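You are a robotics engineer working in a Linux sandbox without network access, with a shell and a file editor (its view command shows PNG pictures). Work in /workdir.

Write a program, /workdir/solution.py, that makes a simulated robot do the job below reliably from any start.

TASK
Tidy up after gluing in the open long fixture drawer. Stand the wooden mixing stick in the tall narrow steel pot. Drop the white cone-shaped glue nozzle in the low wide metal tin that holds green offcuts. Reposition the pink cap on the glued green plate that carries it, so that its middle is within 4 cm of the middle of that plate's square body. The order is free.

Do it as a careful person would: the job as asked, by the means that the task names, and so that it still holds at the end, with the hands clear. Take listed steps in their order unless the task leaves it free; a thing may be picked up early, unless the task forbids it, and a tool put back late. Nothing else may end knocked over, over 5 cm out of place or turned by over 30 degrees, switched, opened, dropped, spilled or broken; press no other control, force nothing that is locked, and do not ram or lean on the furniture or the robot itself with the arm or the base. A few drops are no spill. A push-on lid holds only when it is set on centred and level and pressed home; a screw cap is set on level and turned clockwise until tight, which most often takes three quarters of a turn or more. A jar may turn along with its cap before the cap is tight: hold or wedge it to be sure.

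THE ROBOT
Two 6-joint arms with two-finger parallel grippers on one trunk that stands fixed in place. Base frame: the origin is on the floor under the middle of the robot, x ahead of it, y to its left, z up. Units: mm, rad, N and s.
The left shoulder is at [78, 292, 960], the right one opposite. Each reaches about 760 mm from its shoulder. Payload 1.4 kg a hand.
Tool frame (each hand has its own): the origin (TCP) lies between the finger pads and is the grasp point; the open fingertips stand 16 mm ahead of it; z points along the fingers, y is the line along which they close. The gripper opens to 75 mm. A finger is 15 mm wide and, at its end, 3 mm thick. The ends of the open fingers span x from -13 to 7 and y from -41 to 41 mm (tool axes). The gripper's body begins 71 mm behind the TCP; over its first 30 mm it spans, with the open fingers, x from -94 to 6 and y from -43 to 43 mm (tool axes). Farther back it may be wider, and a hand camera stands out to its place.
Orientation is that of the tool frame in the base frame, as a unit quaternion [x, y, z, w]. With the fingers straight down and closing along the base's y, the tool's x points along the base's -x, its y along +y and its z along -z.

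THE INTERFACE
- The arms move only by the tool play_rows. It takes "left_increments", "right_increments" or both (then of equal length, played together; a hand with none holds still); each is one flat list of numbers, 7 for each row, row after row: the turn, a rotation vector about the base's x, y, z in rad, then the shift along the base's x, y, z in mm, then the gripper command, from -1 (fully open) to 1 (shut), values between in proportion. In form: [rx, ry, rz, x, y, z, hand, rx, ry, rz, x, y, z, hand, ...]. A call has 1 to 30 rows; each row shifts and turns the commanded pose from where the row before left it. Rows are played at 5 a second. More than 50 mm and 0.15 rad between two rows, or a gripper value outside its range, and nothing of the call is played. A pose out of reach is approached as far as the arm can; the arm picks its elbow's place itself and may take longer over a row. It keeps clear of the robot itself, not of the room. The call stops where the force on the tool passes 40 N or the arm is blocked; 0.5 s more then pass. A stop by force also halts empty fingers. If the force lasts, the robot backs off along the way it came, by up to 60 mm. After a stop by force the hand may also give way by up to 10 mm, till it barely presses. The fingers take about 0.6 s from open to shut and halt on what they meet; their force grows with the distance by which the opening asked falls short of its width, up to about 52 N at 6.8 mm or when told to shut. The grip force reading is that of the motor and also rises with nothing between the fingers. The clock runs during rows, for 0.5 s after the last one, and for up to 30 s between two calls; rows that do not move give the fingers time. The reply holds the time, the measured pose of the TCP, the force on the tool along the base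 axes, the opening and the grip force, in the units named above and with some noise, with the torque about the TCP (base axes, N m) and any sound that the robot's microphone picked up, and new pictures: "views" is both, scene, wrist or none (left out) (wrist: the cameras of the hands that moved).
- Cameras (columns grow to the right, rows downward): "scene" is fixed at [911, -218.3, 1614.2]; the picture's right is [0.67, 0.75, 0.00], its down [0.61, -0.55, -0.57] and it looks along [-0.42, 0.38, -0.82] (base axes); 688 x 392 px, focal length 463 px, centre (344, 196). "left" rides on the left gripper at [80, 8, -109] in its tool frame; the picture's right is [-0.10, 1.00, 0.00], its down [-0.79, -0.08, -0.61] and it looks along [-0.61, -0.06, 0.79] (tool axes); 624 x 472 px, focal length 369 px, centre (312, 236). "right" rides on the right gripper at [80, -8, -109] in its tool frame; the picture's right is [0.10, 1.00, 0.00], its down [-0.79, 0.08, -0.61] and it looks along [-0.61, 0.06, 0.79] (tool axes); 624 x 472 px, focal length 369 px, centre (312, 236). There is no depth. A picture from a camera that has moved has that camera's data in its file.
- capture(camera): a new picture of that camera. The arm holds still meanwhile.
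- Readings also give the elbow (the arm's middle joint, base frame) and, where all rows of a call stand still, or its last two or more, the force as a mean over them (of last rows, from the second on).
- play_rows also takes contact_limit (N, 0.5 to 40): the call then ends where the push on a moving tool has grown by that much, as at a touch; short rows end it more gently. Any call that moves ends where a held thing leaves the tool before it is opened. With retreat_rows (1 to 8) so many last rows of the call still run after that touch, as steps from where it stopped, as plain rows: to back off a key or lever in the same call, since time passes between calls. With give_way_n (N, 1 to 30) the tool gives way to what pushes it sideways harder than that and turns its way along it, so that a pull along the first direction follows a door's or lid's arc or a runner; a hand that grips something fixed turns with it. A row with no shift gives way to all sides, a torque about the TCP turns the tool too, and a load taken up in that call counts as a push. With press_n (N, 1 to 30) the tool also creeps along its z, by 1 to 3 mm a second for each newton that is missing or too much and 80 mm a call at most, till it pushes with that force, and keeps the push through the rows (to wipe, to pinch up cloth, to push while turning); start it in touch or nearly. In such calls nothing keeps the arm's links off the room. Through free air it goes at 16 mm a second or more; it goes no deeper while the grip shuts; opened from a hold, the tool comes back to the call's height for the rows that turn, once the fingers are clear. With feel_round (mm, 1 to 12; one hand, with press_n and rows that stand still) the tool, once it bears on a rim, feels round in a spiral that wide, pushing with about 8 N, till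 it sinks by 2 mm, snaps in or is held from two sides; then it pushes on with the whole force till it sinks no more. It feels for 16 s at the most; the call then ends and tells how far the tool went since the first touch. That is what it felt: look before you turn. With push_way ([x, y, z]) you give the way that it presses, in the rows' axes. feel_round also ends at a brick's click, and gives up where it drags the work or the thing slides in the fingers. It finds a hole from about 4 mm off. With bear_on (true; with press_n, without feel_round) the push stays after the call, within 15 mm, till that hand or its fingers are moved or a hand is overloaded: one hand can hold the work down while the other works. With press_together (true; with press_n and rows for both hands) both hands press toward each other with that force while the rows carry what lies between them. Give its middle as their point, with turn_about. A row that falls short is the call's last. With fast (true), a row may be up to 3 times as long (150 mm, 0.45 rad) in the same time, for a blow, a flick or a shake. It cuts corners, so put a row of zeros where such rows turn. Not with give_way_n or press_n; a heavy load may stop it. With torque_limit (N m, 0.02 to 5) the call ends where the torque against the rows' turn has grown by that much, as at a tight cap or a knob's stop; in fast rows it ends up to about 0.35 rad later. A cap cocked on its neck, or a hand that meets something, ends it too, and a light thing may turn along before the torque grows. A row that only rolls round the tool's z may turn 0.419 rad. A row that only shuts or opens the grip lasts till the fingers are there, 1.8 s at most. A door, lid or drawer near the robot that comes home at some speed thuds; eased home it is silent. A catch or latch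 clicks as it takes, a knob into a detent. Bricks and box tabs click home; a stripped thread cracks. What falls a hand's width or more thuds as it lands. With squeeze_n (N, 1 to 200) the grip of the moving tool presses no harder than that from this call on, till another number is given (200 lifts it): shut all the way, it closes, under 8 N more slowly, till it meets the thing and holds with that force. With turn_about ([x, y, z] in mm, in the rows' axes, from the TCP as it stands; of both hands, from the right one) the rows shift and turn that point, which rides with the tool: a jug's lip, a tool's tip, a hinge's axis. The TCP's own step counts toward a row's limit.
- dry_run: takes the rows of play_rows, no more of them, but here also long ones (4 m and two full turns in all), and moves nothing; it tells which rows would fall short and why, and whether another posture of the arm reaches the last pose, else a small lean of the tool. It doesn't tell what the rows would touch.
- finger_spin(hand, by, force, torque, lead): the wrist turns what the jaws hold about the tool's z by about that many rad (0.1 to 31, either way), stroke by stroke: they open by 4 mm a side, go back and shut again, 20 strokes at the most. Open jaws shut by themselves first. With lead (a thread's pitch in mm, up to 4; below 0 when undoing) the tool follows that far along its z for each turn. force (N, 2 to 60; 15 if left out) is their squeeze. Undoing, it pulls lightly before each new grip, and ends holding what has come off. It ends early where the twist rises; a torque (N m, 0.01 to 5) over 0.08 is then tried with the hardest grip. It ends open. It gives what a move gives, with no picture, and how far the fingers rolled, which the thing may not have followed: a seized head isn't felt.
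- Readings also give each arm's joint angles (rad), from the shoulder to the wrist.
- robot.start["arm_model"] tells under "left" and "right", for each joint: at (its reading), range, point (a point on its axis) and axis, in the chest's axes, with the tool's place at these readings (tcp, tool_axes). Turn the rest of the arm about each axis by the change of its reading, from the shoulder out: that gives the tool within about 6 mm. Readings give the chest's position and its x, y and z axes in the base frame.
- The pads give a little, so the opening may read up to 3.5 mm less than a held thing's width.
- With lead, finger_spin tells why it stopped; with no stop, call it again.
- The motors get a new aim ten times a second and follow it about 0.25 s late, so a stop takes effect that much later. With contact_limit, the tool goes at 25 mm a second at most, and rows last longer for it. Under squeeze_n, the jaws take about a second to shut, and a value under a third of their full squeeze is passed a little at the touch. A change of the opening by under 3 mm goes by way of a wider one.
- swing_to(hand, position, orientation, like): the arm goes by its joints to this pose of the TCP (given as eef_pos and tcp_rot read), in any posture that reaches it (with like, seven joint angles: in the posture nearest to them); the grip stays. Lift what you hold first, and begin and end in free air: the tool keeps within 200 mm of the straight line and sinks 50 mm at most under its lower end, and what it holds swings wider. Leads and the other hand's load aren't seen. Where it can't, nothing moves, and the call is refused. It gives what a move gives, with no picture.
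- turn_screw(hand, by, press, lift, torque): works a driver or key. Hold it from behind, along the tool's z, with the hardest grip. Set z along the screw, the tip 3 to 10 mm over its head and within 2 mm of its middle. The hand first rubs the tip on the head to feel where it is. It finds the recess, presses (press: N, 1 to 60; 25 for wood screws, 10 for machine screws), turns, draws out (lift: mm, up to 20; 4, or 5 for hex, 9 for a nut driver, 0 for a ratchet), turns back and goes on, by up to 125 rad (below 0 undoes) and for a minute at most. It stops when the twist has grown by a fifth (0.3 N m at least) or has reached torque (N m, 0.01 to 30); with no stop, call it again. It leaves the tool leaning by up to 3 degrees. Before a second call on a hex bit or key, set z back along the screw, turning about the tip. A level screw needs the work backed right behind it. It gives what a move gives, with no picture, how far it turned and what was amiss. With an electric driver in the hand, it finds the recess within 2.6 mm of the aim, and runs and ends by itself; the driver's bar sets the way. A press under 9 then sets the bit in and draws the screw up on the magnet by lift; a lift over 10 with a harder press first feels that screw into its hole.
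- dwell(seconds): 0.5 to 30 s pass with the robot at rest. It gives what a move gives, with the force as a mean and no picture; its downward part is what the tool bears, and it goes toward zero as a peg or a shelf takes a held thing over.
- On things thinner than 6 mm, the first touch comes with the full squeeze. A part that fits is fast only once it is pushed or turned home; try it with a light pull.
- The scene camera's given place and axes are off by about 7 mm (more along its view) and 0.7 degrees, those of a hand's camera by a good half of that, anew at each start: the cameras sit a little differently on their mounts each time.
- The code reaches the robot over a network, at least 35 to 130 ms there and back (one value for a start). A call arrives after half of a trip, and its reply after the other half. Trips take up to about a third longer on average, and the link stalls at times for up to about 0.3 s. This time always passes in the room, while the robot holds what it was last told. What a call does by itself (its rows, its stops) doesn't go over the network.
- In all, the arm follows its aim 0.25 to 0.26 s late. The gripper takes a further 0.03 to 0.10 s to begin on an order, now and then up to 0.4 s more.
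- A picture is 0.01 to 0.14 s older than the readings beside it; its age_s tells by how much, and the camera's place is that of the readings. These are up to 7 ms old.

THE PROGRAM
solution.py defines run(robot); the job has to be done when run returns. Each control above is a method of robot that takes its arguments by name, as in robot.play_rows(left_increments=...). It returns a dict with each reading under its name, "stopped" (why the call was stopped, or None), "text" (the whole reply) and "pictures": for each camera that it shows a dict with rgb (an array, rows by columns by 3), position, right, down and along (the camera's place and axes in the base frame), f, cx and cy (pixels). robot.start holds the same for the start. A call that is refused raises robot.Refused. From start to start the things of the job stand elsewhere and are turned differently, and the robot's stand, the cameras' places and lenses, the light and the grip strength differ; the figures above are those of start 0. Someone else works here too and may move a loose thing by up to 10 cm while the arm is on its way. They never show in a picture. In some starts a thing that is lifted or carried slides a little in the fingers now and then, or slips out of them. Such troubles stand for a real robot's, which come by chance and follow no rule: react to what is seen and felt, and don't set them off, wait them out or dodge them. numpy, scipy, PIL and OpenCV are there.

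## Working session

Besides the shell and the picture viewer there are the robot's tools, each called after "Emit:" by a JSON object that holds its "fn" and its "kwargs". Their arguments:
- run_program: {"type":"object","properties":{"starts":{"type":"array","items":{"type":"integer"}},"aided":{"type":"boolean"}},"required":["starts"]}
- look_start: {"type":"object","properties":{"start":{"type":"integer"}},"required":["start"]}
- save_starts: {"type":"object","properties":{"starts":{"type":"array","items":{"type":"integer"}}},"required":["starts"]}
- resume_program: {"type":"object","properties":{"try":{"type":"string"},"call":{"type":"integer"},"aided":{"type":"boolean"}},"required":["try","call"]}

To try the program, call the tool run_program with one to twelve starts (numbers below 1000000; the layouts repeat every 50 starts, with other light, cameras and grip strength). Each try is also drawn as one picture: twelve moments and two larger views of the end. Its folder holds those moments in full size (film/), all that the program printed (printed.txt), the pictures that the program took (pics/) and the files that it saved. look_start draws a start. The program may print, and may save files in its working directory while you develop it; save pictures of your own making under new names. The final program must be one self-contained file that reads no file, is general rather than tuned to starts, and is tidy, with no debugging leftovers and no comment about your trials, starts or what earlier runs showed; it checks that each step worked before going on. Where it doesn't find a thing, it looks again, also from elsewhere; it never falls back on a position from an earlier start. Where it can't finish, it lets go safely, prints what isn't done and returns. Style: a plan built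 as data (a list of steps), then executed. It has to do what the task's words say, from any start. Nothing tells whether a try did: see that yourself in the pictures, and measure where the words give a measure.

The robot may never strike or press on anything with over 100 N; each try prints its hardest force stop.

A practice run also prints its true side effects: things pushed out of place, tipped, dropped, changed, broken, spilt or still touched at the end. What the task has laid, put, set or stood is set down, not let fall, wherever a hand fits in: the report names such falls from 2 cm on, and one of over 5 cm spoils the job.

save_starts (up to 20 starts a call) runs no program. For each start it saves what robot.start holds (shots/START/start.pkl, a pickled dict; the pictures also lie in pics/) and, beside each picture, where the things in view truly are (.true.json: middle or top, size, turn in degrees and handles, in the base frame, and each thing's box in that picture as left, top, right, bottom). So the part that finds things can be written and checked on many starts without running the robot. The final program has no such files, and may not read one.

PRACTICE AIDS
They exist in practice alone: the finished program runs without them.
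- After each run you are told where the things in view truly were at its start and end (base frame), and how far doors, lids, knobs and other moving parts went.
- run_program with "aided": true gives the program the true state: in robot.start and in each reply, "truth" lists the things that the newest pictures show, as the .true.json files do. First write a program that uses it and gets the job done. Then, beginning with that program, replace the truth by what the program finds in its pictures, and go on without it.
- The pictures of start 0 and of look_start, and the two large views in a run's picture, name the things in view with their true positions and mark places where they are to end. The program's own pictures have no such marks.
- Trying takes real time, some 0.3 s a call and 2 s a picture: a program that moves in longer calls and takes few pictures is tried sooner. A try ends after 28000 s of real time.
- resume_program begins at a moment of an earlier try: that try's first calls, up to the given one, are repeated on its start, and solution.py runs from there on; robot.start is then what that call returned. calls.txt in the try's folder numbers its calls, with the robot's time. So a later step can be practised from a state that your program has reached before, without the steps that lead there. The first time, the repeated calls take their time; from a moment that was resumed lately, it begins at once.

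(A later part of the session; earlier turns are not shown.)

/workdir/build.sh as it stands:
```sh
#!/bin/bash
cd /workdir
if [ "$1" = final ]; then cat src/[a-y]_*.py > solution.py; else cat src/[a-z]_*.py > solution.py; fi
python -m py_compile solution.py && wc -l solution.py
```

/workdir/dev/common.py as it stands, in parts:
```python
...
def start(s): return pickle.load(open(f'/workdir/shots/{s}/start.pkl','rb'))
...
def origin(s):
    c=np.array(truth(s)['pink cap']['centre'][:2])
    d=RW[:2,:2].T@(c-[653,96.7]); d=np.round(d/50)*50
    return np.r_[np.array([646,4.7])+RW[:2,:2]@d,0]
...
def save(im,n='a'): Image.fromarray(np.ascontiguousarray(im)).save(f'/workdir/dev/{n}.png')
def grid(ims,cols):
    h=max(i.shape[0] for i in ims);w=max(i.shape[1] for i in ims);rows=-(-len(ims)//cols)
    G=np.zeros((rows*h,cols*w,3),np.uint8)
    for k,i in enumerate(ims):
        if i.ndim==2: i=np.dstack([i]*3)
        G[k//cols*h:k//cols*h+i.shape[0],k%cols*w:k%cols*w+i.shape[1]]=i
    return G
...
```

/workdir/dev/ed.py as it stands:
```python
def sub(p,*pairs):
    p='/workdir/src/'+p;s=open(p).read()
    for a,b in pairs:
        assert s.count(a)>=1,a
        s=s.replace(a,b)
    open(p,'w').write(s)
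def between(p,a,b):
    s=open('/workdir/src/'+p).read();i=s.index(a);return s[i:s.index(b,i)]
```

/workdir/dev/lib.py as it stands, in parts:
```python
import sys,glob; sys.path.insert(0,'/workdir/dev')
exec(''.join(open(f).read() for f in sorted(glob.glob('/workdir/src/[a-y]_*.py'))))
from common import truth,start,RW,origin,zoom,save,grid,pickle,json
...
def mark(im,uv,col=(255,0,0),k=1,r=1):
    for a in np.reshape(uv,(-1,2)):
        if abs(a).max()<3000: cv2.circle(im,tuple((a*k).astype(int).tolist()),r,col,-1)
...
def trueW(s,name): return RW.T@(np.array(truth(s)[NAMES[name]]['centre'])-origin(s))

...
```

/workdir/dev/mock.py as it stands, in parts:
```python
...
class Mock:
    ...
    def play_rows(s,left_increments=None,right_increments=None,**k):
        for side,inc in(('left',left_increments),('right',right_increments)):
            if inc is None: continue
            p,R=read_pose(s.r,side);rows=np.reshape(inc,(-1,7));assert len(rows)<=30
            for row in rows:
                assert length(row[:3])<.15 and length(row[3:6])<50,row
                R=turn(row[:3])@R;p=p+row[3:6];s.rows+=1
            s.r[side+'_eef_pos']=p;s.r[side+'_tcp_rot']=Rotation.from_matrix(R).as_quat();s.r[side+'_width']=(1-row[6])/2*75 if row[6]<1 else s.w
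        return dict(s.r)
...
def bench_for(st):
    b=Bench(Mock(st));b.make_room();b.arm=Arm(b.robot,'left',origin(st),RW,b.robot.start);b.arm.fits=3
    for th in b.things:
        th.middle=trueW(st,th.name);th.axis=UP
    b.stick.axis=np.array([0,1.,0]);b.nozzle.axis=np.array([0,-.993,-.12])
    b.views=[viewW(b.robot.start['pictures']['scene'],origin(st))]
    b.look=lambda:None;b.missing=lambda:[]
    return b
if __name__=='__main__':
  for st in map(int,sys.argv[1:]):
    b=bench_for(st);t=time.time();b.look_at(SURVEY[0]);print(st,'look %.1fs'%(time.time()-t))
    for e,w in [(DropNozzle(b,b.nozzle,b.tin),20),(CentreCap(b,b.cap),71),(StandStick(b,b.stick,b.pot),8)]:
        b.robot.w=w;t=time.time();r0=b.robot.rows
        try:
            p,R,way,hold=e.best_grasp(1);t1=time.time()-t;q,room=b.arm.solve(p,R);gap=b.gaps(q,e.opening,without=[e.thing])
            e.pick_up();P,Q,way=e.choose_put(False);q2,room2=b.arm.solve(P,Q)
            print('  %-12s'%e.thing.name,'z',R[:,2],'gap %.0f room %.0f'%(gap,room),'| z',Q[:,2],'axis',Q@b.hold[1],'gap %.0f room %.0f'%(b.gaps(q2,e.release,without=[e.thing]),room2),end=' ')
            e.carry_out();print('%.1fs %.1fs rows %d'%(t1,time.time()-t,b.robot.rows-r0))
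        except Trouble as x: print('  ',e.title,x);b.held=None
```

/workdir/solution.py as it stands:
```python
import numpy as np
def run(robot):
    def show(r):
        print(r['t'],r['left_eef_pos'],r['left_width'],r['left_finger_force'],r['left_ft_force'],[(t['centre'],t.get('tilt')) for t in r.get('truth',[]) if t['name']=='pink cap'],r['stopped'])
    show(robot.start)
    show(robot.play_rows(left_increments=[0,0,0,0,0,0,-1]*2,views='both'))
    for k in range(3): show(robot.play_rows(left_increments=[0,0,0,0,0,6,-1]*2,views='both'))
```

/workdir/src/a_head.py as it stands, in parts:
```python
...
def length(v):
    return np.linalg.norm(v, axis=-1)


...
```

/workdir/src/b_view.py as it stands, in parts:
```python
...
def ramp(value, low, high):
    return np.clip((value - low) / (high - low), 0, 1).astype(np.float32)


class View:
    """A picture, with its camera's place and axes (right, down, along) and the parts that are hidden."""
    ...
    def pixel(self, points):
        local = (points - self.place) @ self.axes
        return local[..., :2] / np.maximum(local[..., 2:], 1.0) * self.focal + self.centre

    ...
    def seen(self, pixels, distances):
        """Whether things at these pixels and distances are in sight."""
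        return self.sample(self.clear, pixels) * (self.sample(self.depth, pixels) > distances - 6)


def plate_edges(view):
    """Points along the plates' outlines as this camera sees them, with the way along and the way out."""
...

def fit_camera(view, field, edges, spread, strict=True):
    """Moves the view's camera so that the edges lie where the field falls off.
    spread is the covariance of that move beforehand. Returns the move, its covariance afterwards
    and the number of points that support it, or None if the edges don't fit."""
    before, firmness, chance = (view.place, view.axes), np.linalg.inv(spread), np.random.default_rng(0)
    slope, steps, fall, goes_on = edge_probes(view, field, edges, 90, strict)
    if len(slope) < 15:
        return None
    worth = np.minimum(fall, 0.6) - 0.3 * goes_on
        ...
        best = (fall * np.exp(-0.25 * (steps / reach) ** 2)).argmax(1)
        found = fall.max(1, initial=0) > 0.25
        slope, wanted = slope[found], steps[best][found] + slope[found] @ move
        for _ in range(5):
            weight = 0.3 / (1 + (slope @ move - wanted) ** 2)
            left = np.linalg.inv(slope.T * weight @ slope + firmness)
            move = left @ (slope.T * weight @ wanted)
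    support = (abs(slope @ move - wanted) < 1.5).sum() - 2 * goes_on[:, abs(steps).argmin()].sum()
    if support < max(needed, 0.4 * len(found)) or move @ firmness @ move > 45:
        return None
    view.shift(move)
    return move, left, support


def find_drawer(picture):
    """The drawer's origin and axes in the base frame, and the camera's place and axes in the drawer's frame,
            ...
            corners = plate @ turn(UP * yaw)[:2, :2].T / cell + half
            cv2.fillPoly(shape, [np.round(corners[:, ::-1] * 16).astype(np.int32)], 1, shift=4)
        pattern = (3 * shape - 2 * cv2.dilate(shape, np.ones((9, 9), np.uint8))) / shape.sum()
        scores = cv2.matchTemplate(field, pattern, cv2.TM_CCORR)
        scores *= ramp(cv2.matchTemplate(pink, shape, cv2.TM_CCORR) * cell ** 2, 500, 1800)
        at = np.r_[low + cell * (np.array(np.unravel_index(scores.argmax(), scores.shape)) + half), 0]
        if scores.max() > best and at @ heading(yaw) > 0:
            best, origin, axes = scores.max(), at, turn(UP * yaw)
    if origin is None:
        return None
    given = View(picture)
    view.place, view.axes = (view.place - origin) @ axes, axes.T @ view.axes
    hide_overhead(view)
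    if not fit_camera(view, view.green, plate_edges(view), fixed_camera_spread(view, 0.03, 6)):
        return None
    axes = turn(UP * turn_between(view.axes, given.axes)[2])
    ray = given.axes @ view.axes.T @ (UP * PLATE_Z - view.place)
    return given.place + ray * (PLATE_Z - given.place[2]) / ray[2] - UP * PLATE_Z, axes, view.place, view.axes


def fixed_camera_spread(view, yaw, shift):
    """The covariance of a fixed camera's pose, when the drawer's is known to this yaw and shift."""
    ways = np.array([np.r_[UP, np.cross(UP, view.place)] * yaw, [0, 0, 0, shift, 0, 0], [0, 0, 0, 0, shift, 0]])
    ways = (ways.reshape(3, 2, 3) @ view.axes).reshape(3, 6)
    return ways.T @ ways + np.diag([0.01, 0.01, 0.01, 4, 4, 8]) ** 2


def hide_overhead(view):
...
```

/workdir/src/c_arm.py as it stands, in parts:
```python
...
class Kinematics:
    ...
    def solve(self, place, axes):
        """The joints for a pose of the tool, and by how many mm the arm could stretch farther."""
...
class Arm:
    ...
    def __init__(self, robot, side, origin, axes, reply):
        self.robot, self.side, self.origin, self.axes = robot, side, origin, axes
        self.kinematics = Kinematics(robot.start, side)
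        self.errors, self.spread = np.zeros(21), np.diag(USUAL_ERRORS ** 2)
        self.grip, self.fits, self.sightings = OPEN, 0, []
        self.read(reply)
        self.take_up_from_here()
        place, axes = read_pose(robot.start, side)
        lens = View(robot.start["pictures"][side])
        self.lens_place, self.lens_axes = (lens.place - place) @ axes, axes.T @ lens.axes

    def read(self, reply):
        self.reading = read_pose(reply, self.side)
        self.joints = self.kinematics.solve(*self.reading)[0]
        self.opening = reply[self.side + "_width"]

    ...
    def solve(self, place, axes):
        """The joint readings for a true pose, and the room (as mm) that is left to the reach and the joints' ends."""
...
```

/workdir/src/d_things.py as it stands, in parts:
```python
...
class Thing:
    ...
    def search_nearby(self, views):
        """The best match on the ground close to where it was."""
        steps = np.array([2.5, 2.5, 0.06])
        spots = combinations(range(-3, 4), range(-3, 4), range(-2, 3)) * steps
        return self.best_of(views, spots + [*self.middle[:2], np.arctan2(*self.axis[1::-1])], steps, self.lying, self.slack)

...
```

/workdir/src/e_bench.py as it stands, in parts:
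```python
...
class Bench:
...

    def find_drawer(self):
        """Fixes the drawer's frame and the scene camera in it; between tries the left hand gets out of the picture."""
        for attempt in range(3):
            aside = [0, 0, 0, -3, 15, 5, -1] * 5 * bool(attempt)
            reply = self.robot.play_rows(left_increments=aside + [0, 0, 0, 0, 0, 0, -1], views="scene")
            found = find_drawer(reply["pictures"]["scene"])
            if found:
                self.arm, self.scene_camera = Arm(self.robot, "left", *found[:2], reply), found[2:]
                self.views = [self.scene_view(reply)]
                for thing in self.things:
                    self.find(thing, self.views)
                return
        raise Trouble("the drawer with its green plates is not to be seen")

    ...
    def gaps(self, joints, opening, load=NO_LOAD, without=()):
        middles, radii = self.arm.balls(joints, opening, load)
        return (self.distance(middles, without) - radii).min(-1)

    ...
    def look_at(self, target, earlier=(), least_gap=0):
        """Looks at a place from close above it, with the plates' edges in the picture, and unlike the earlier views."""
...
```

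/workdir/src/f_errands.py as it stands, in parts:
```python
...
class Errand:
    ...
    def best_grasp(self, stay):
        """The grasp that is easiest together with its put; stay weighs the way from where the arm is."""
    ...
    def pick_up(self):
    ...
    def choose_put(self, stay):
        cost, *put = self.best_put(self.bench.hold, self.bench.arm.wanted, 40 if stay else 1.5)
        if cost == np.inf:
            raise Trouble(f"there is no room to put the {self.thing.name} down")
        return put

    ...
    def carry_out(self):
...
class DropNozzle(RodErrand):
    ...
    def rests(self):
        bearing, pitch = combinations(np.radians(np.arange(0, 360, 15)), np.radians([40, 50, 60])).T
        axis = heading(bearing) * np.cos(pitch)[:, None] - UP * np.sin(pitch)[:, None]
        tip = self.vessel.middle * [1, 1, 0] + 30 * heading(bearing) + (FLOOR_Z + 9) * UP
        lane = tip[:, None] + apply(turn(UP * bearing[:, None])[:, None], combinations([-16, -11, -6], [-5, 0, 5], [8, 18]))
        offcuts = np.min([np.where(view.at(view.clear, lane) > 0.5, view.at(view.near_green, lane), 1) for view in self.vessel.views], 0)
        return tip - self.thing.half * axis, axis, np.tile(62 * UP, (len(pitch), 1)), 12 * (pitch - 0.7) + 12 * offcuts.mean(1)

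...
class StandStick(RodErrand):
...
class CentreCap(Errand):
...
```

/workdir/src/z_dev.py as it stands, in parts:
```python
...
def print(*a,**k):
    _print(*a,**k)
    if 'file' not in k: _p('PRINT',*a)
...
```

```bash
cd /workdir/dev && export OMP_NUM_THREADS=1 OPENBLAS_NUM_THREADS=1 && python - <<'EOF'
from ed import *
sub('f_errands.py',(between('f_errands.py',"        offcuts = np.min(","        return tip - self"),"""        offcuts = np.min([np.where(view.seen(view.pixel(lane), length(lane - view.place)) > 0.5, view.at(view.near_green, lane), 1)
                          for view in self.vessel.views], 0)
"""))
EOF
python - <<'EOF'
s=open('mock.py').read()
s=s.replace("    b.look=lambda:None","    b.tin.views=b.views;b.look=lambda:None")
s=s.replace("s.r[side+'_eef_pos']=p;","s.r[side+'_eef_pos']=p;s.r['text']='';s.r['stopped']=None;")
s=s[:s.index("if __name__")]+'''if __name__=='__main__':
  for st in map(int,sys.argv[1:]):
    b=bench_for(st);b.arm.settle=lambda *a,**k:0;b.look_at(SURVEY[0]);out=[]
    for e,w in [(DropNozzle(b,b.nozzle,b.tin),20),(CentreCap(b,b.cap),71),(StandStick(b,b.stick,b.pot),8)]:
        b.robot.w=w
        try:
            p,R,way,hold=e.best_grasp(1);q,room=b.arm.solve(p,R);gap=b.gaps(q,e.opening,without=[e.thing])
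            e.pick_up();P,Q,way=e.choose_put(False);q2,room2=b.arm.solve(P,Q)
            out.append('%s %.0f/%.0f %.0f/%.0f'%(e.thing.name[-3:],gap,room,b.gaps(q2,e.release,without=[e.thing]),room2));e.carry_out()
        except Trouble as x: out.append(str(x));b.held=None
    print(st,*out,sep=' | ',flush=True)
'''
open('mock.py','w').write(s)
EOF
time (python mock.py 1 21 3 8 9 18 23 25 27 29 > o1.txt & python mock.py 32 34 38 5 24 0 6 2 11 37 > o2.txt; wait); cat o1.txt o2.txt
```

```text
1 | zle 15/49 16/53 | cap 12/41 13/24 | ick 6/32 31/23
21 | zle 15/49 16/24 | cap 12/43 13/24 | ick 6/32 31/42
3 | zle 16/51 17/65 | cap 12/53 13/32 | ick 6/33 21/63
8 | zle 16/51 17/46 | cap 12/60 13/31 | ick 6/37 32/54
9 | zle 16/51 17/64 | cap 12/53 13/32 | ick 6/37 18/45
18 | zle 16/49 15/52 | cap 12/65 13/32 | ick 6/37 16/54
23 | zle 16/51 17/55 | cap 12/53 13/31 | ick 6/37 12/54
25 | zle 16/51 13/71 | cap 12/52 13/31 | ick 6/33 25/40
27 | zle 16/48 15/57 | cap 12/60 13/32 | ick 6/37 32/45
29 | zle 16/51 10/52 | cap 12/53 13/31 | ick 6/33 25/36
32 | zle 10/48 15/72 | cap 12/53 13/32 | ick 6/33 25/40
34 | zle 13/48 15/81 | cap 12/53 13/32 | ick 6/37 22/45
38 | zle 14/69 12/56 | cap 12/60 13/32 | ick 6/37 31/53
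5 | zle 16/50 14/79 | cap 14/58 15/33 | ick 8/37 32/45
24 | zle 13/54 14/57 | cap 14/44 15/33 | ick 8/38 15/60
0 | zle 16/57 13/59 | cap 14/72 15/50 | ick 8/41 32/67
6 | zle 16/74 14/54 | cap 15/63 15/56 | ick 10/42 31/70
2 | zle 16/78 13/66 | cap 16/70 17/58 | ick 10/45 31/70
11 | zle 16/78 16/56 | cap 16/53 17/54 | ick 10/45 29/71
37 | zle 16/120 13/66 | cap 16/65 17/54 | ick 10/45 31/49
real	0m38.215s
user	1m6.811s
sys	0m1.833s
```

```bash
cd /workdir && ./build.sh && cat > dev/sum.sh <<'EOF'
#!/bin/bash
# sum.sh NNN : notable lines of each try
for d in /workdir/runs/$1_*; do echo "== $(basename $d) looks $(grep -c ' look ' $d/dev.txt)"; grep -E "PRINT|REPLY|MISSING|TRUE|Error" $d/dev.txt | grep -v "all done" | tr -s ' ' | cut -c1-${2:-150}; done
EOF
chmod +x dev/sum.sh
```

```text
1430 solution.py
```

Emit:
{"fn": "run_program", "kwargs": {"starts": [24,1,4,7,10,12,13,15], "aided": true}}

```text
start 24: the program ran to its end; ended at 286 s after 94 calls; force stops 0; side effects: none; picture: runs/015_start24/film.png
truly, at the start (base frame, mm): mixing stick middle [552.0, 20.0, 808.0], turned -45.0 degrees; stick pot middle [408.0, 77.0, 797.0], turned 135.0 degrees; glue nozzle middle [516.0, 160.0, 767.0], turned -45.0 degrees; scrap tin middle [660.0, 284.0, 785.0], turned -154.0 degrees; pink cap middle [688.0, 132.0, 815.0], turned -45.0 degrees; glued right-hand green plate middle [654.0, 13.0, 805.0], turned -45.0 degrees; short fixture drawer middle [556.0, -498.0, 750.0], slid to 0.0 (shut 0.0, open 420.0)
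truly, at the end (base frame, mm): mixing stick middle [406.0, 76.0, 839.0], turned 99.0 degrees; stick pot middle [408.0, 77.0, 797.0], turned 135.0 degrees; pink cap middle [677.0, 46.0, 815.0], turned -44.0 degrees; glued right-hand green plate middle [654.0, 13.0, 805.0], turned -45.0 degrees; long fixture drawer middle [697.0, 244.0, 752.0], slid to 419.9 (shut 0.0, open 420.0); short fixture drawer middle [556.0, -498.0, 750.0], slid to 0.0 (shut 0.0, open 420.0); glued left-hand green plate middle [948.0, 307.0, 805.0], turned -45.0 degrees; glued left-hand green plate middle [665.0, -571.0, 805.0], turned -45.0 degrees
truly, parts that move: short fixture drawer slides from 0 (shut) to 420 (open) mm: 0 at the start, 0 to 0 on the way, 0 at the end; long fixture drawer slides from 0 (shut) to 420 (open) mm: 420 at the start, 419.9 to 420 on the way, 419.9 at the end
all done

start 1: the program ran to its end; ended at 350 s after 129 calls; force stops 0; side effects: none; picture: runs/015_start1/film.png
truly, at the start (base frame, mm): mixing stick middle [588.0, -15.0, 808.0], turned -45.0 degrees; stick pot middle [489.0, 0.0, 797.0], turned -139.0 degrees; glue nozzle middle [551.0, 125.0, 767.0], turned -45.0 degrees; scrap tin middle [734.0, 338.0, 785.0], turned -35.0 degrees; pink cap middle [724.0, 97.0, 815.0], turned -45.0 degrees; glued right-hand green plate middle [689.0, -23.0, 805.0], turned -45.0 degrees; short fixture drawer middle [591.0, -533.0, 750.0], slid to 0.0 (shut 0.0, open 420.0)
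truly, at the end (base frame, mm): mixing stick middle [486.0, -16.0, 832.0], turned 18.0 degrees; stick pot middle [489.0, 0.0, 797.0], turned -139.0 degrees; glue nozzle middle [736.0, 337.0, 789.0], turned -32.0 degrees; scrap tin middle [734.0, 338.0, 785.0], turned -35.0 degrees; pink cap middle [711.0, 14.0, 815.0], turned -50.0 degrees; glued right-hand green plate middle [690.0, -23.0, 805.0], turned -45.0 degrees; long fixture drawer middle [733.0, 209.0, 752.0], slid to 419.9 (shut 0.0, open 420.0); glued left-hand green plate middle [984.0, 271.0, 805.0], turned -45.0 degrees; short fixture drawer middle [591.0, -533.0, 750.0], slid to 0.0 (shut 0.0, open 420.0)
truly, parts that move: short fixture drawer slides from 0 (shut) to 420 (open) mm: 0 at the start, 0 to 0 on the way, 0 at the end; long fixture drawer slides from 0 (shut) to 420 (open) mm: 420 at the start, 419.9 to 420 on the way, 419.9 at the end
set the pink cap on the plate's middle: there is no room to put the pink cap down
set the pink cap on the plate's middle: there is no room to put the pink cap down
set the pink cap on the plate's middle: there is no room to put the pink cap down
all done

start 4: the program ran to its end; ended at 229 s after 83 calls; force stops 0; side effects: none; picture: runs/015_start4/film.png
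truly, at the start (base frame, mm): mixing stick middle [517.0, -15.0, 808.0], turned -45.0 degrees; stick pot middle [412.0, 48.0, 797.0], turned 116.0 degrees; glue nozzle middle [480.0, 125.0, 767.0], turned -45.0 degrees; scrap tin middle [568.0, 224.0, 785.0], turned 174.0 degrees; pink cap middle [653.0, 97.0, 815.0], turned -45.0 degrees; glued right-hand green plate middle [619.0, -22.0, 805.0], turned -45.0 degrees; sprue offcut middle [551.0, 226.0, 779.0], turned 174.0 degrees; sprue offcut middle [576.0, 207.0, 779.0], turned 174.0 degrees; sprue offcut middle [579.0, 238.0, 779.0], turned 174.0 degrees
truly, at the end (base frame, mm): mixing stick middle [424.0, 60.0, 831.0], turned -44.0 degrees; stick pot middle [412.0, 48.0, 797.0], turned 116.0 degrees; glue nozzle middle [569.0, 221.0, 789.0], turned -41.0 degrees; scrap tin middle [568.0, 224.0, 785.0], turned 174.0 degrees; pink cap middle [649.0, 8.0, 815.0], turned -44.0 degrees; glued right-hand green plate middle [619.0, -22.0, 805.0], turned -45.0 degrees; sprue offcut middle [576.0, 207.0, 779.0], turned 174.0 degrees; sprue offcut middle [551.0, 226.0, 779.0], turned 174.0 degrees; sprue offcut middle [579.0, 239.0, 779.0], turned 174.0 degrees; long fixture drawer middle [662.0, 209.0, 752.0], slid to 420.0 (shut 0.0, open 420.0); glued left-hand green plate middle [913.0, 272.0, 805.0], turned -45.0 degrees; short fixture drawer middle [520.0, -533.0, 750.0], slid to 0.0 (shut 0.0, open 420.0)
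truly, parts that move: short fixture drawer slides from 0 (shut) to 420 (open) mm: 0 at the start, 0 to 0 on the way, 0 at the end; long fixture drawer slides from 0 (shut) to 420 (open) mm: 420 at the start, 420 to 420 on the way, 420 at the end
all done

start 7: the program ran to its end; ended at 405 s after 118 calls; force stops 0; side effects: none; picture: runs/015_start7/film.png
truly, at the start (base frame, mm): mixing stick middle [552.0, 20.0, 808.0], turned -45.0 degrees; stick pot middle [420.0, 107.0, 797.0], turned 27.0 degrees; glue nozzle middle [516.0, 160.0, 767.0], turned -45.0 degrees; scrap tin middle [603.0, 252.0, 785.0], turned 64.0 degrees; pink cap middle [688.0, 132.0, 815.0], turned -45.0 degrees; glued right-hand green plate middle [654.0, 13.0, 805.0], turned -45.0 degrees; short fixture drawer middle [556.0, -498.0, 750.0], slid to 0.0 (shut 0.0, open 420.0); sprue offcut middle [611.0, 269.0, 779.0], turned 64.0 degrees; sprue offcut middle [613.0, 238.0, 779.0], turned 64.0 degrees; glued left-hand green plate middle [665.0, -571.0, 805.0], turned -45.0 degrees
truly, at the end (base frame, mm): mixing stick middle [435.0, 115.0, 832.0], turned 81.0 degrees; stick pot middle [420.0, 107.0, 797.0], turned 27.0 degrees; glue nozzle middle [606.0, 257.0, 789.0], turned 34.0 degrees; scrap tin middle [604.0, 252.0, 785.0], turned 64.0 degrees; pink cap middle [683.0, 43.0, 815.0], turned -52.0 degrees; glued right-hand green plate middle [655.0, 13.0, 805.0], turned -45.0 degrees; sprue offcut middle [586.0, 251.0, 779.0], turned 64.0 degrees; sprue offcut middle [614.0, 237.0, 779.0], turned 64.0 degrees; sprue offcut middle [612.0, 268.0, 779.0], turned 64.0 degrees; long fixture drawer middle [698.0, 244.0, 752.0], slid to 419.9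 (shut 0.0, open 420.0); short fixture drawer middle [556.0, -498.0, 750.0], slid to 0.0 (shut 0.0, open 420.0); glued left-hand green plate middle [948.0, 307.0, 805.0], turned -45.0 degrees; glued left-hand green plate middle [665.0, -571.0, 805.0], turned -45.0 degrees
truly, parts that move: short fixture drawer slides from 0 (shut) to 420 (open) mm: 0 at the start, 0 to 0 on the way, 0 at the end; long fixture drawer slides from 0 (shut) to 420 (open) mm: 420 at the start, 419.9 to 420 on the way, 419.9 at the end
drop the glue nozzle in the tin: stopped in row 6 (left hand): the held thing left the tool; the commanded pose is now the measured one
all done

start 10: the program ran to its end; ended at 227 s after 84 calls; force stops 0; side effects: none; picture: runs/015_start10/film.png
truly, at the start (base frame, mm): mixing stick middle [517.0, -15.0, 808.0], turned -45.0 degrees; stick pot middle [416.0, 16.0, 797.0], turned -37.0 degrees; glue nozzle middle [480.0, 125.0, 767.0], turned -45.0 degrees; scrap tin middle [624.0, 260.0, 785.0], turned 175.0 degrees; pink cap middle [653.0, 97.0, 815.0], turned -45.0 degrees; glued right-hand green plate middle [619.0, -23.0, 805.0], turned -45.0 degrees; short fixture drawer middle [520.0, -533.0, 750.0], slid to 0.0 (shut 0.0, open 420.0); rubber stamp middle [194.0, -640.0, 799.0], turned -40.0 degrees; sprue offcut middle [606.0, 262.0, 779.0], turned 175.0 degrees; sprue offcut middle [631.0, 244.0, 779.0], turned 175.0 degrees; glued left-hand green plate middle [629.0, -606.0, 805.0], turned -45.0 degrees; sprue offcut middle [634.0, 275.0, 779.0], turned 175.0 degrees
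truly, at the end (base frame, mm): mixing stick middle [419.0, -1.0, 831.0], turned 14.0 degrees; stick pot middle [416.0, 15.0, 797.0], turned -37.0 degrees; glue nozzle middle [624.0, 259.0, 789.0], turned -47.0 degrees; scrap tin middle [624.0, 260.0, 785.0], turned 175.0 degrees; pink cap middle [637.0, 9.0, 815.0], turned -66.0 degrees; glued right-hand green plate middle [619.0, -23.0, 805.0], turned -45.0 degrees; sprue offcut middle [631.0, 244.0, 779.0], turned 175.0 degrees; sprue offcut middle [606.0, 262.0, 779.0], turned 175.0 degrees; long fixture drawer middle [662.0, 209.0, 752.0], slid to 420.0 (shut 0.0, open 420.0); sprue offcut middle [634.0, 276.0, 779.0], turned 175.0 degrees; short fixture drawer middle [520.0, -533.0, 750.0], slid to 0.0 (shut 0.0, open 420.0); glued left-hand green plate middle [913.0, 271.0, 805.0], turned -45.0 degrees; rubber stamp middle [194.0, -640.0, 799.0], turned -40.0 degrees; glued left-hand green plate middle [629.0, -606.0, 805.0], turned -45.0 degrees
truly, parts that move: short fixture drawer slides from 0 (shut) to 420 (open) mm: 0 at the start, 0 to 0 on the way, 0 at the end; long fixture drawer slides from 0 (shut) to 420 (open) mm: 420 at the start, 420 to 420 on the way, 420 at the end
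all done

start 12: the program ran to its end; ended at 279 s after 95 calls; force stops 0; side effects: none; picture: runs/015_start12/film.png
truly, at the start (base frame, mm): mixing stick middle [552.0, 20.0, 808.0], turned -45.0 degrees; stick pot middle [431.0, 53.0, 797.0], turned 105.0 degrees; glue nozzle middle [516.0, 160.0, 767.0], turned -45.0 degrees; scrap tin middle [691.0, 350.0, 785.0], turned 83.0 degrees; pink cap middle [688.0, 132.0, 815.0], turned -45.0 degrees; glued right-hand green plate middle [654.0, 13.0, 805.0], turned -45.0 degrees; rubber stamp middle [230.0, -605.0, 799.0], turned -40.0 degrees; short fixture drawer middle [556.0, -498.0, 750.0], slid to 0.0 (shut 0.0, open 420.0); ink pad middle [297.0, -700.0, 768.0], turned -45.0 degrees; glued left-hand green plate middle [665.0, -571.0, 805.0], turned -45.0 degrees
truly, at the end (base frame, mm): mixing stick middle [430.0, 36.0, 831.0], turned 6.0 degrees; glue nozzle middle [697.0, 354.0, 789.0], turned -48.0 degrees; scrap tin middle [694.0, 356.0, 785.0], turned 84.0 degrees; pink cap middle [680.0, 44.0, 815.0], turned -49.0 degrees; glued right-hand green plate middle [655.0, 13.0, 805.0], turned -45.0 degrees; long fixture drawer middle [697.0, 244.0, 752.0], slid to 419.9 (shut 0.0, open 420.0); sprue offcut middle [678.0, 348.0, 779.0], turned 84.0 degrees; sprue offcut middle [709.0, 345.0, 779.0], turned 84.0 degrees; sprue offcut middle [696.0, 373.0, 779.0], turned 84.0 degrees; rubber stamp middle [230.0, -605.0, 799.0], turned -40.0 degrees; short fixture drawer middle [556.0, -498.0, 750.0], slid to 0.0 (shut 0.0, open 420.0); glued left-hand green plate middle [948.0, 307.0, 805.0], turned -45.0 degrees; ink pad middle [297.0, -700.0, 768.0], turned -45.0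 degrees; glued left-hand green plate middle [665.0, -571.0, 805.0], turned -45.0 degrees
truly, parts that move: short fixture drawer slides from 0 (shut) to 420 (open) mm: 0 at the start, 0 to 0 on the way, 0 at the end; long fixture drawer slides from 0 (shut) to 420 (open) mm: 420 at the start, 419.9 to 420 on the way, 419.9 at the end
all done

start 13: the program ran to its end; ended at 208 s after 78 calls; force stops 0; side effects: none; picture: runs/015_start13/film.png
truly, at the start (base frame, mm): mixing stick middle [482.0, 20.0, 808.0], turned -45.0 degrees; stick pot middle [349.0, 34.0, 797.0], turned -86.0 degrees; glue nozzle middle [445.0, 160.0, 767.0], turned -45.0 degrees; scrap tin middle [559.0, 269.0, 785.0], turned -162.0 degrees; pink cap middle [618.0, 132.0, 815.0], turned -45.0 degrees; glued right-hand green plate middle [583.0, 13.0, 805.0], turned -45.0 degrees; short fixture drawer middle [485.0, -498.0, 750.0], slid to 0.0 (shut 0.0, open 420.0); glued left-hand green plate middle [594.0, -571.0, 805.0], turned -45.0 degrees; sprue offcut middle [542.0, 263.0, 779.0], turned -162.0 degrees; sprue offcut middle [562.0, 286.0, 779.0], turned -162.0 degrees; sprue offcut middle [572.0, 257.0, 779.0], turned -162.0 degrees; long fixture drawer middle [627.0, 244.0, 752.0], slid to 420.0 (shut 0.0, open 420.0)
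truly, at the end (base frame, mm): mixing stick middle [344.0, 18.0, 832.0], turned 8.0 degrees; stick pot middle [349.0, 34.0, 797.0], turned -86.0 degrees; glue nozzle middle [556.0, 268.0, 789.0], turned -9.0 degrees; scrap tin middle [559.0, 269.0, 785.0], turned -162.0 degrees; pink cap middle [616.0, 44.0, 815.0], turned -77.0 degrees; glued right-hand green plate middle [584.0, 13.0, 805.0], turned -45.0 degrees; sprue offcut middle [542.0, 263.0, 779.0], turned -162.0 degrees; sprue offcut middle [572.0, 257.0, 779.0], turned -162.0 degrees; sprue offcut middle [563.0, 287.0, 779.0], turned -162.0 degrees; long fixture drawer middle [627.0, 244.0, 752.0], slid to 420.0 (shut 0.0, open 420.0); short fixture drawer middle [485.0, -498.0, 750.0], slid to 0.0 (shut 0.0, open 420.0); glued left-hand green plate middle [594.0, -571.0, 805.0], turned -45.0 degrees; glued left-hand green plate middle [878.0, 307.0, 805.0], turned -45.0 degrees
truly, parts that move: short fixture drawer slides from 0 (shut) to 420 (open) mm: 0 at the start, 0 to 0 on the way, 0 at the end; long fixture drawer slides from 0 (shut) to 420 (open) mm: 420 at the start, 420 to 420 on the way, 420 at the end
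all done

start 15: the program ran to its end; ended at 53 s after 18 calls; force stops 0; side effects: none; picture: runs/015_start15/film.png
truly, at the start (base frame, mm): mixing stick middle [517.0, -15.0, 808.0], turned -45.0 degrees; stick pot middle [396.0, 59.0, 797.0], turned 1.0 degrees; glue nozzle middle [480.0, 125.0, 767.0], turned -45.0 degrees; scrap tin middle [625.0, 289.0, 785.0], turned 129.0 degrees; pink cap middle [653.0, 97.0, 815.0], turned -45.0 degrees; glued right-hand green plate middle [619.0, -23.0, 805.0], turned -45.0 degrees; short fixture drawer middle [520.0, -533.0, 750.0], slid to 0.0 (shut 0.0, open 420.0); sprue offcut middle [614.0, 302.0, 779.0], turned 129.0 degrees; sprue offcut middle [619.0, 272.0, 779.0], turned 129.0 degrees; sprue offcut middle [643.0, 292.0, 779.0], turned 129.0 degrees; long fixture drawer middle [662.0, 209.0, 752.0], slid to 420.0 (shut 0.0, open 420.0); glued left-hand green plate middle [629.0, -606.0, 805.0], turned -45.0 degrees
truly, at the end (base frame, mm): mixing stick middle [517.0, -15.0, 808.0], turned -45.0 degrees; stick pot middle [396.0, 59.0, 797.0], turned 1.0 degrees; glue nozzle middle [480.0, 125.0, 767.0], turned -45.0 degrees; scrap tin middle [625.0, 289.0, 785.0], turned 129.0 degrees; pink cap middle [653.0, 97.0, 815.0], turned -45.0 degrees; glued right-hand green plate middle [619.0, -23.0, 805.0], turned -45.0 degrees; short fixture drawer middle [520.0, -533.0, 750.0], slid to 0.0 (shut 0.0, open 420.0); sprue offcut middle [614.0, 302.0, 779.0], turned 129.0 degrees; sprue offcut middle [619.0, 272.0, 779.0], turned 129.0 degrees; sprue offcut middle [643.0, 292.0, 779.0], turned 129.0 degrees; glued left-hand green plate middle [629.0, -606.0, 805.0], turned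 -45.0 degrees
truly, parts that move: short fixture drawer slides from 0 (shut) to 420 (open) mm: 0 at the start, 0 to 0 on the way, 0 at the end; long fixture drawer slides from 0 (shut) to 420 (open) mm: 420 at the start, 420 to 420 on the way, 420 at the end
find the drawer: the drawer with its green plates is not to be seen
find the drawer: the drawer with its green plates is not to be seen
find the drawer: the drawer with its green plates is not to be seen
find the drawer: the drawer with its green plates is not to be seen
find the drawer: the drawer with its green plates is not to be seen
find the drawer: the drawer with its green plates is not to be seen
not done: find the drawer; survey the drawer; drop the glue nozzle in the tin; set the pink cap on the plate's middle; stand the mixing stick in the pot
```

```bash
cd /workdir && dev/sum.sh 015 140; ls runs/015_start15/pics | head -12 | tr '\n' ' '; python - <<'EOF'
import cv2,glob,numpy as np
f=sorted(glob.glob('/workdir/runs/015_start15/pics/*scene.png'))
cv2.imwrite('/workdir/dev/a.png',np.hstack([cv2.imread(f[1]),cv2.imread(f[3])]))
EOF
```

```text
== 015_start1 looks 24
[ 62 207] PRINT set the pink cap on the plate's middle: there is no room to put the pink cap down
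[ 62 207] PRINT set the pink cap on the plate's middle: there is no room to put the pink cap down
[ 62 207] PRINT set the pink cap on the plate's middle: there is no room to put the pink cap down
== 015_start10 looks 15
== 015_start12 looks 18
[ 35 149] TRUE moved scrap tin [-212.3 226. 785. ] -> [-214.5 232.3 785. ] [0. 0. 1.]
[ 79 239] TRUE moved mixing stick [ -76.6 -104.9 808. ] -> [ -73.8 -104.9 810. ] [-0. -1. -0.]
== 015_start13 looks 16
== 015_start15 looks 0
[ 2 4] REPLY None ['left hand out of reach, approached as far as the arm can: row 3 (row 3: joint 4 at its end (1 is at the shoulder); short
[ 3 8] REPLY None ['left hand out of reach, approached as far as the arm can: row 1 (row 1: joint 4 at its end (1 is at the shoulder); short
[ 3 8] PRINT find the drawer: the drawer with its green plates is not to be seen
[ 5 14] REPLY None ['left hand out of reach, approached as far as the arm can: row 1 (row 1: joint 4 at its end (1 is at the shoulder); shor
[ 6 17] REPLY None ['left hand out of reach, approached as far as the arm can: row 1 (row 1: joint 4 at its end (1 is at the shoulder); shor
[ 6 17] PRINT find the drawer: the drawer with its green plates is not to be seen
[ 8 23] REPLY None ['left hand out of reach, approached as far as the arm can: row 1 (row 1: joint 4 at its end (1 is at the shoulder); shor
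[ 9 26] REPLY None ['left hand out of reach, approached as far as the arm can: row 1 (row 1: joint 4 at its end (1 is at the shoulder); shor
[ 9 26] PRINT find the drawer: the drawer with its green plates is not to be seen
[ 11 32] REPLY None ['left hand out of reach, approached as far as the arm can: row 1 (row 1: joint 4 at its end (1 is at the shoulder); sho
[ 12 35] REPLY None ['left hand out of reach, approached as far as the arm can: row 1 (row 1: joint 4 at its end (1 is at the shoulder); sho
[ 12 35] PRINT find the drawer: the drawer with its green plates is not to be seen
[ 14 41] REPLY None ['left hand out of reach, approached as far as the arm can: row 1 (row 1: joint 4 at its end (1 is at the shoulder); sho
[ 15 44] REPLY None ['left hand out of reach, approached as far as the arm can: row 1 (row 1: joint 4 at its end (1 is at the shoulder); sho
[ 15 44] PRINT find the drawer: the drawer with its green plates is not to be seen
[ 17 50] REPLY None ['left hand out of reach, approached as far as the arm can: row 1 (row 1: joint 4 at its end (1 is at the shoulder); sho
[ 18 53] REPLY None ['left hand out of reach, approached as far as the arm can: row 1 (row 1: joint 4 at its end (1 is at the shoulder); sho
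[ 18 53] PRINT find the drawer: the drawer with its green plates is not to be seen
[ 18 53] PRINT not done: find the drawer; survey the drawer; drop the glue nozzle in the tin; set the pink cap on the plate's middle; stand 
== 015_start24 looks 16
[ 75 239] TRUE moved mixing stick [ -76.6 -104.9 808. ] -> [ -70.9 -104.9 809. ] [-0. -1. -0.]
== 015_start4 looks 16
[ 68 190] TRUE moved mixing stick [ -77.3 -105.1 808. ] -> [ -75.2 -104.4 811. ] [-0. -1. 0.]
== 015_start7 looks 26
[ 30 170] REPLY stopped in row 6 (left hand): the held thing left the tool; the commanded pose is now the measured one ['stopped in row 6 (l
[ 30 170] PRINT drop the glue nozzle in the tin: stopped in row 6 (left hand): the held thing left the tool; the commanded pose is now the m
[101 363] TRUE moved mixing stick [ -76.6 -104.9 808. ] -> [ -77.3 -104.2 811. ] [-0. -1. -0.1]
000_left.json 000_left.png 000_right.json 000_right.png 000_scene.json 000_scene.png 001_scene.json 001_scene.png 002_scene.json 002_scene.png 003_scene.json 003_scene.png 
```

View /workdir/dev/a.png

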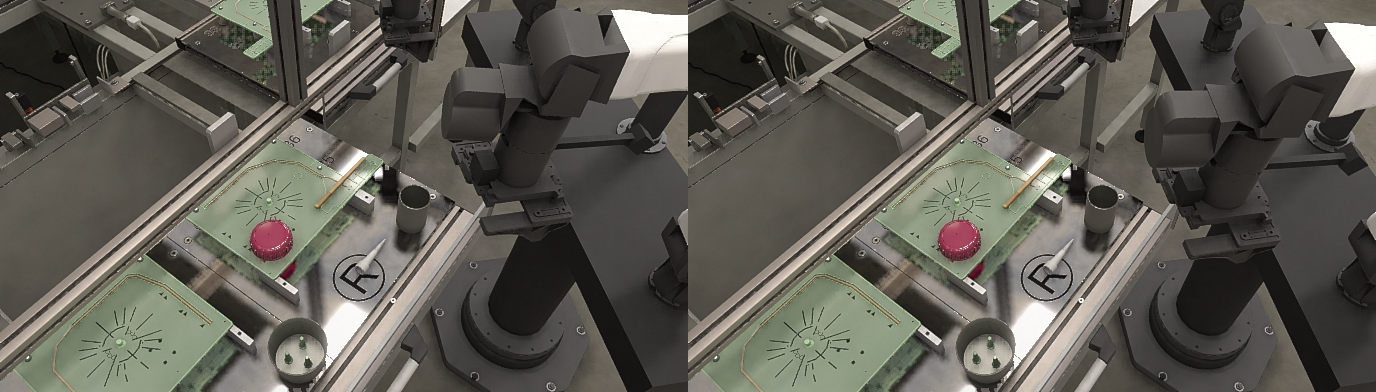

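```bash
cd /workdir/dev && export OMP_NUM_THREADS=1 OPENBLAS_NUM_THREADS=1 && cat > k7.py <<'EOF'
import sys,glob
src=''.join(open(f).read() for f in sorted(glob.glob('/workdir/src/[a-y]_*.py')))
from lib import *
import lib
G={};exec(src.replace("    if support < max(needed","    STAT.append((int(support),len(found),int((abs(slope @ move - wanted) < 1.5).sum()),round(needed),round(move @ firmness @ move)))\n    if support < max(needed").replace("    if origin is None:\n        return None\n    given","    STAT.append(round(float(best),2))\n    if origin is None:\n        return None\n    given"),G)
for st in map(int,sys.argv[1:]):
    G['STAT']=[];pic=start(st)['pictures']['scene'];r=G['find_drawer'](pic);out=''
    if r:
        v=View(pic,*r[2:]);hide_overhead(v);out=[]
        for c in(Cap,Stick,Pot,Tin):
            th=c();th.middle=trueW(st,c.name);th.axis=np.array([0,1.,0]) if c is Stick else UP;sc,m,_=th.search_nearby([v]);out.append('%.0f'%length(m-th.middle))
        out=' '.join(out)+' o%.0f'%length(r[0]-origin(st))
    print(st,G['STAT'],out,end=' | ',flush=True)
EOF
python k7.py $(seq 0 19) > o1.txt & python k7.py $(seq 20 39) > o2.txt; wait; cat o1.txt o2.txt
```

```text
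0 [0.64, (216, 262, 236, 16, 2)] 0 4 6 1 o5 | 1 [0.62, (205, 235, 207, 17, 1)] 1 2 3 4 o9 | 2 [0.49, (153, 180, 154, 15, 1)] 2 3 6 2 o6 | 3 [0.44, (122, 137, 122, 15, 0)] 1 2 2 2 o4 | 4 [0.43, (125, 143, 126, 15, 0)] 1 4 3 2 o8 | 5 [0.42, (90, 118, 90, 16, 11)] 2 2 2 3 o18 | 6 [0.8, (176, 268, 186, 15, 1)] 3 3 4 2 o9 | 7 [0.61, (210, 234, 211, 17, 0)] 1 3 4 2 o9 | 8 [0.4, (97, 122, 97, 15, 1)] 0 3 3 3 o10 | 9 [0.56, (183, 192, 183, 15, 2)] 1 3 4 3 o7 | 10 [0.64, (200, 231, 201, 15, 0)] 1 4 5 3 o9 | 11 [0.51, (168, 234, 178, 15, 5)] 1 2 4 3 o16 | 12 [0.52, (118, 143, 119, 15, 3)] 2 4 2 3 o29 | 13 [0.41, (114, 129, 114, 15, 1)] 1 4 4 2 o14 | 14 [0.49, (188, 231, 198, 15, 4)] 1 3 4 3 o12 | 15 [0.68, (81, 231, 136, 16, 5)]  | 16 [0.43, (195, 224, 197, 15, 11)] 1 3 3 3 o12 | 17 [0.52, (181, 235, 184, 15, 4)] 0 4 5 4 o6 | 18 [0.45, (115, 136, 116, 15, 1)] 2 4 4 3 o7 | 19 [0.59, (205, 225, 208, 15, 3)] 1 2 2 3 o22 | 20 [0.55, (177, 237, 193, 17, 8)] 2 3 3 3 o19 | 21 [0.51, (140, 152, 142, 15, 0)] 2 4 4 3 o16 | 22 [0.66, (206, 217, 206, 16, 3)] 1 1 3 1 o3 | 23 [0.59, (124, 179, 125, 15, 4)] 1 3 2 1 o7 | 24 [0.52, (209, 239, 209, 17, 8)] 1 1 2 1 o24 | 25 [0.45, (104, 143, 109, 15, 5)] 3 3 4 2 o14 | 26 [0.61, (133, 203, 154, 15, 0)] 3 2 2 3 o9 | 27 [0.72, (133, 168, 148, 15, 1)] 2 3 1 4 o11 | 28 [0.45, (173, 186, 173, 15, 1)] 0 4 5 2 o7 | 29 [0.42, (129, 147, 130, 15, 0)] 1 2 3 2 o6 | 30 [0.46, (92, 143, 94, 15, 1)] 2 3 3 1 o10 | 31 [0.59, (183, 191, 183, 17, 1)] 1 1 1 2 o8 | 32 [0.47, (99, 119, 108, 15, 8)] 3 2 1 1 o16 | 33 [0.6, (195, 213, 199, 15, 0)] 1 4 5 1 o1 | 34 [0.41, (86, 105, 88, 17, 9)] 3 2 2 2 o7 | 35 [0.41, (90, 104, 90, 16, 5)] 2 2 3 6 o11 | 36 [0.72, (151, 226, 163, 16, 8)] 1 3 2 1 o21 | 37 [0.62, (66, 236, 105, 15, 8)]  | 38 [0.56, (212, 253, 219, 16, 1)] 1 3 3 1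 o22 | 39 [0.49, (200, 219, 202, 15, 3)] 1 4 2 3 o13 | 
```

```bash
cd /workdir/dev && export OMP_NUM_THREADS=1 OPENBLAS_NUM_THREADS=1 && python - <<'EOF'
from ed import *
sub('b_view.py',("fixed_camera_spread(view, 0.03, 6)):","fixed_camera_spread(view, 0.03, 6), False):"),("spread, strict=True):","spread, strict):"))
EOF
python k7.py $(seq 0 19) > o1.txt & python k7.py $(seq 20 39) > o2.txt; wait; cat o1.txt o2.txt; cat > k8.py <<'EOF'
from lib import *
ims=[]
for st in map(int,sys.argv[1:]):
    pic=start(st)['pictures']['scene'];r=find_drawer(pic);v=View(pic,*r[2:]);hide_overhead(v)
    im=np.repeat((v.green*255*(.4+.6*v.clear)).astype(np.uint8)[...,None],3,2);mark(im,v.pixel(plate_edges(v)[0]),r=0);u=v.pixel(np.array([0,150,800.])).astype(int).clip(190,[498,202])
    ims.append(cv2.resize(im[u[1]-190:u[1]+190,u[0]-190:u[0]+190],None,fx=1.2,fy=1.2))
save(grid(ims,3))
EOF
python k8.py 15 37 26
```

```text
0 [0.64, (240, 262, 240, 16, 2)] 0 3 6 1 o5 | 1 [0.62, (217, 235, 217, 17, 1)] 1 2 3 4 o9 | 2 [0.49, (154, 180, 154, 15, 0)] 2 3 6 2 o6 | 3 [0.44, (126, 137, 126, 15, 0)] 1 2 2 2 o4 | 4 [0.43, (126, 143, 126, 15, 0)] 2 4 3 2 o8 | 5 [0.42, (90, 118, 90, 16, 11)] 2 2 2 3 o18 | 6 [0.8, (208, 268, 208, 15, 1)] 3 3 4 2 o9 | 7 [0.61, (214, 234, 214, 17, 0)] 1 3 4 2 o9 | 8 [0.4, (96, 120, 96, 15, 1)] 0 3 3 3 o10 | 9 [0.56, (183, 192, 183, 15, 2)] 1 3 4 3 o7 | 10 [0.64, (204, 231, 204, 15, 0)] 1 4 5 3 o9 | 11 [0.51, (189, 234, 189, 15, 5)] 1 2 4 3 o16 | 12 [0.52, (129, 143, 129, 15, 3)] 2 4 2 3 o29 | 13 [0.41, (115, 129, 115, 15, 1)] 1 4 4 2 o14 | 14 [0.49, (209, 231, 209, 15, 4)] 1 3 4 3 o12 | 15 [0.68, (142, 230, 142, 16, 5)] 6 4 11 6 o28 | 16 [0.43, (205, 224, 205, 15, 12)] 1 3 3 4 o12 | 17 [0.52, (189, 235, 189, 15, 4)] 0 4 5 4 o6 | 18 [0.45, (127, 136, 127, 15, 1)] 2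 4 4 3 o7 | 19 [0.59, (213, 225, 213, 15, 3)] 1 2 2 3 o22 | 20 [0.55, (214, 236, 214, 17, 8)] 1 3 3 3 o19 | 21 [0.51, (142, 152, 142, 15, 0)] 2 3 4 3 o16 | 22 [0.66, (205, 217, 205, 16, 3)] 1 1 3 1 o3 | 23 [0.59, (130, 178, 130, 15, 4)] 1 3 2 1 o7 | 24 [0.52, (223, 239, 223, 17, 8)] 1 2 2 1 o24 | 25 [0.45, (114, 143, 114, 15, 5)] 3 3 4 2 o14 | 26 [0.61, (178, 203, 178, 15, 0)] 3 2 2 3 o9 | 27 [0.72, (154, 168, 154, 15, 1)] 2 3 1 4 o11 | 28 [0.45, (173, 186, 173, 15, 1)] 0 4 5 2 o7 | 29 [0.42, (134, 147, 134, 15, 0)] 1 3 3 2 o6 | 30 [0.46, (118, 198, 118, 15, 3)] 15 13 16 4 o21 | 31 [0.59, (183, 191, 183, 17, 1)] 1 1 1 2 o8 | 32 [0.47, (108, 119, 108, 15, 8)] 3 2 1 1 o16 | 33 [0.6, (201, 213, 201, 15, 0)] 1 3 5 1 o1 | 34 [0.41, (89, 105, 89, 17, 9)] 3 2 2 2 o7 | 35 [0.41, (92, 104, 92, 16, 5)] 2 2 3 6 o11 | 36 [0.72, (211, 226, 211, 16, 8)] 1 3 2 1 o22 | 37 [0.62, (130, 160, 130, 15, 3)] 1 2 3 1 o10 | 38 [0.56, (225, 253, 225, 16, 1)] 1 3 3 2 o21 | 39 [0.49, (204, 219, 204, 15, 3)] 1 4 2 3 o13 | 
```

View /workdir/dev/a.png

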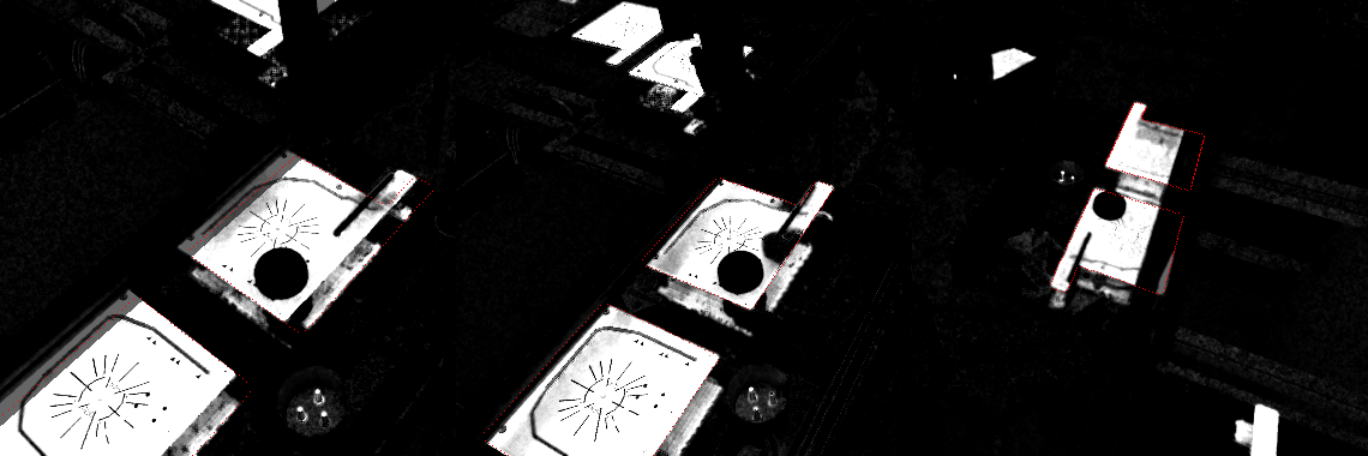

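```bash
cd /workdir/dev && export OMP_NUM_THREADS=1 OPENBLAS_NUM_THREADS=1 && cat > k8.py <<'EOF'
from lib import *
ims=[];M=[]
for st in map(int,sys.argv[1:]):
    pic=start(st)['pictures']['scene'];r=find_drawer(pic);v=View(pic,*r[2:]);hide_overhead(v)
    u=v.pixel(np.array([-30,60,800.])).astype(int).clip(120,[568,272]);c=lambda im:cv2.resize(im[u[1]-120:u[1]+120,u[0]-120:u[0]+120],None,fx=1.4,fy=1.4)
    R,g,b=np.moveaxis(v.colour,-1,0);ex=g-.7*R-.3*b;us=np.median(g[(ex>12)&(g>70)])
    f=ramp(ex/us,0,.09)*ramp(g/us,.3,1.2)
    ims.append(c(v.rgb));M.append(c(cv2.applyColorMap((f*255).astype(np.uint8),cv2.COLORMAP_JET)[...,::-1]))
save(grid(ims+M,len(ims)))
EOF
python k8.py 15 37 30 26
```

```text
(no output)
```

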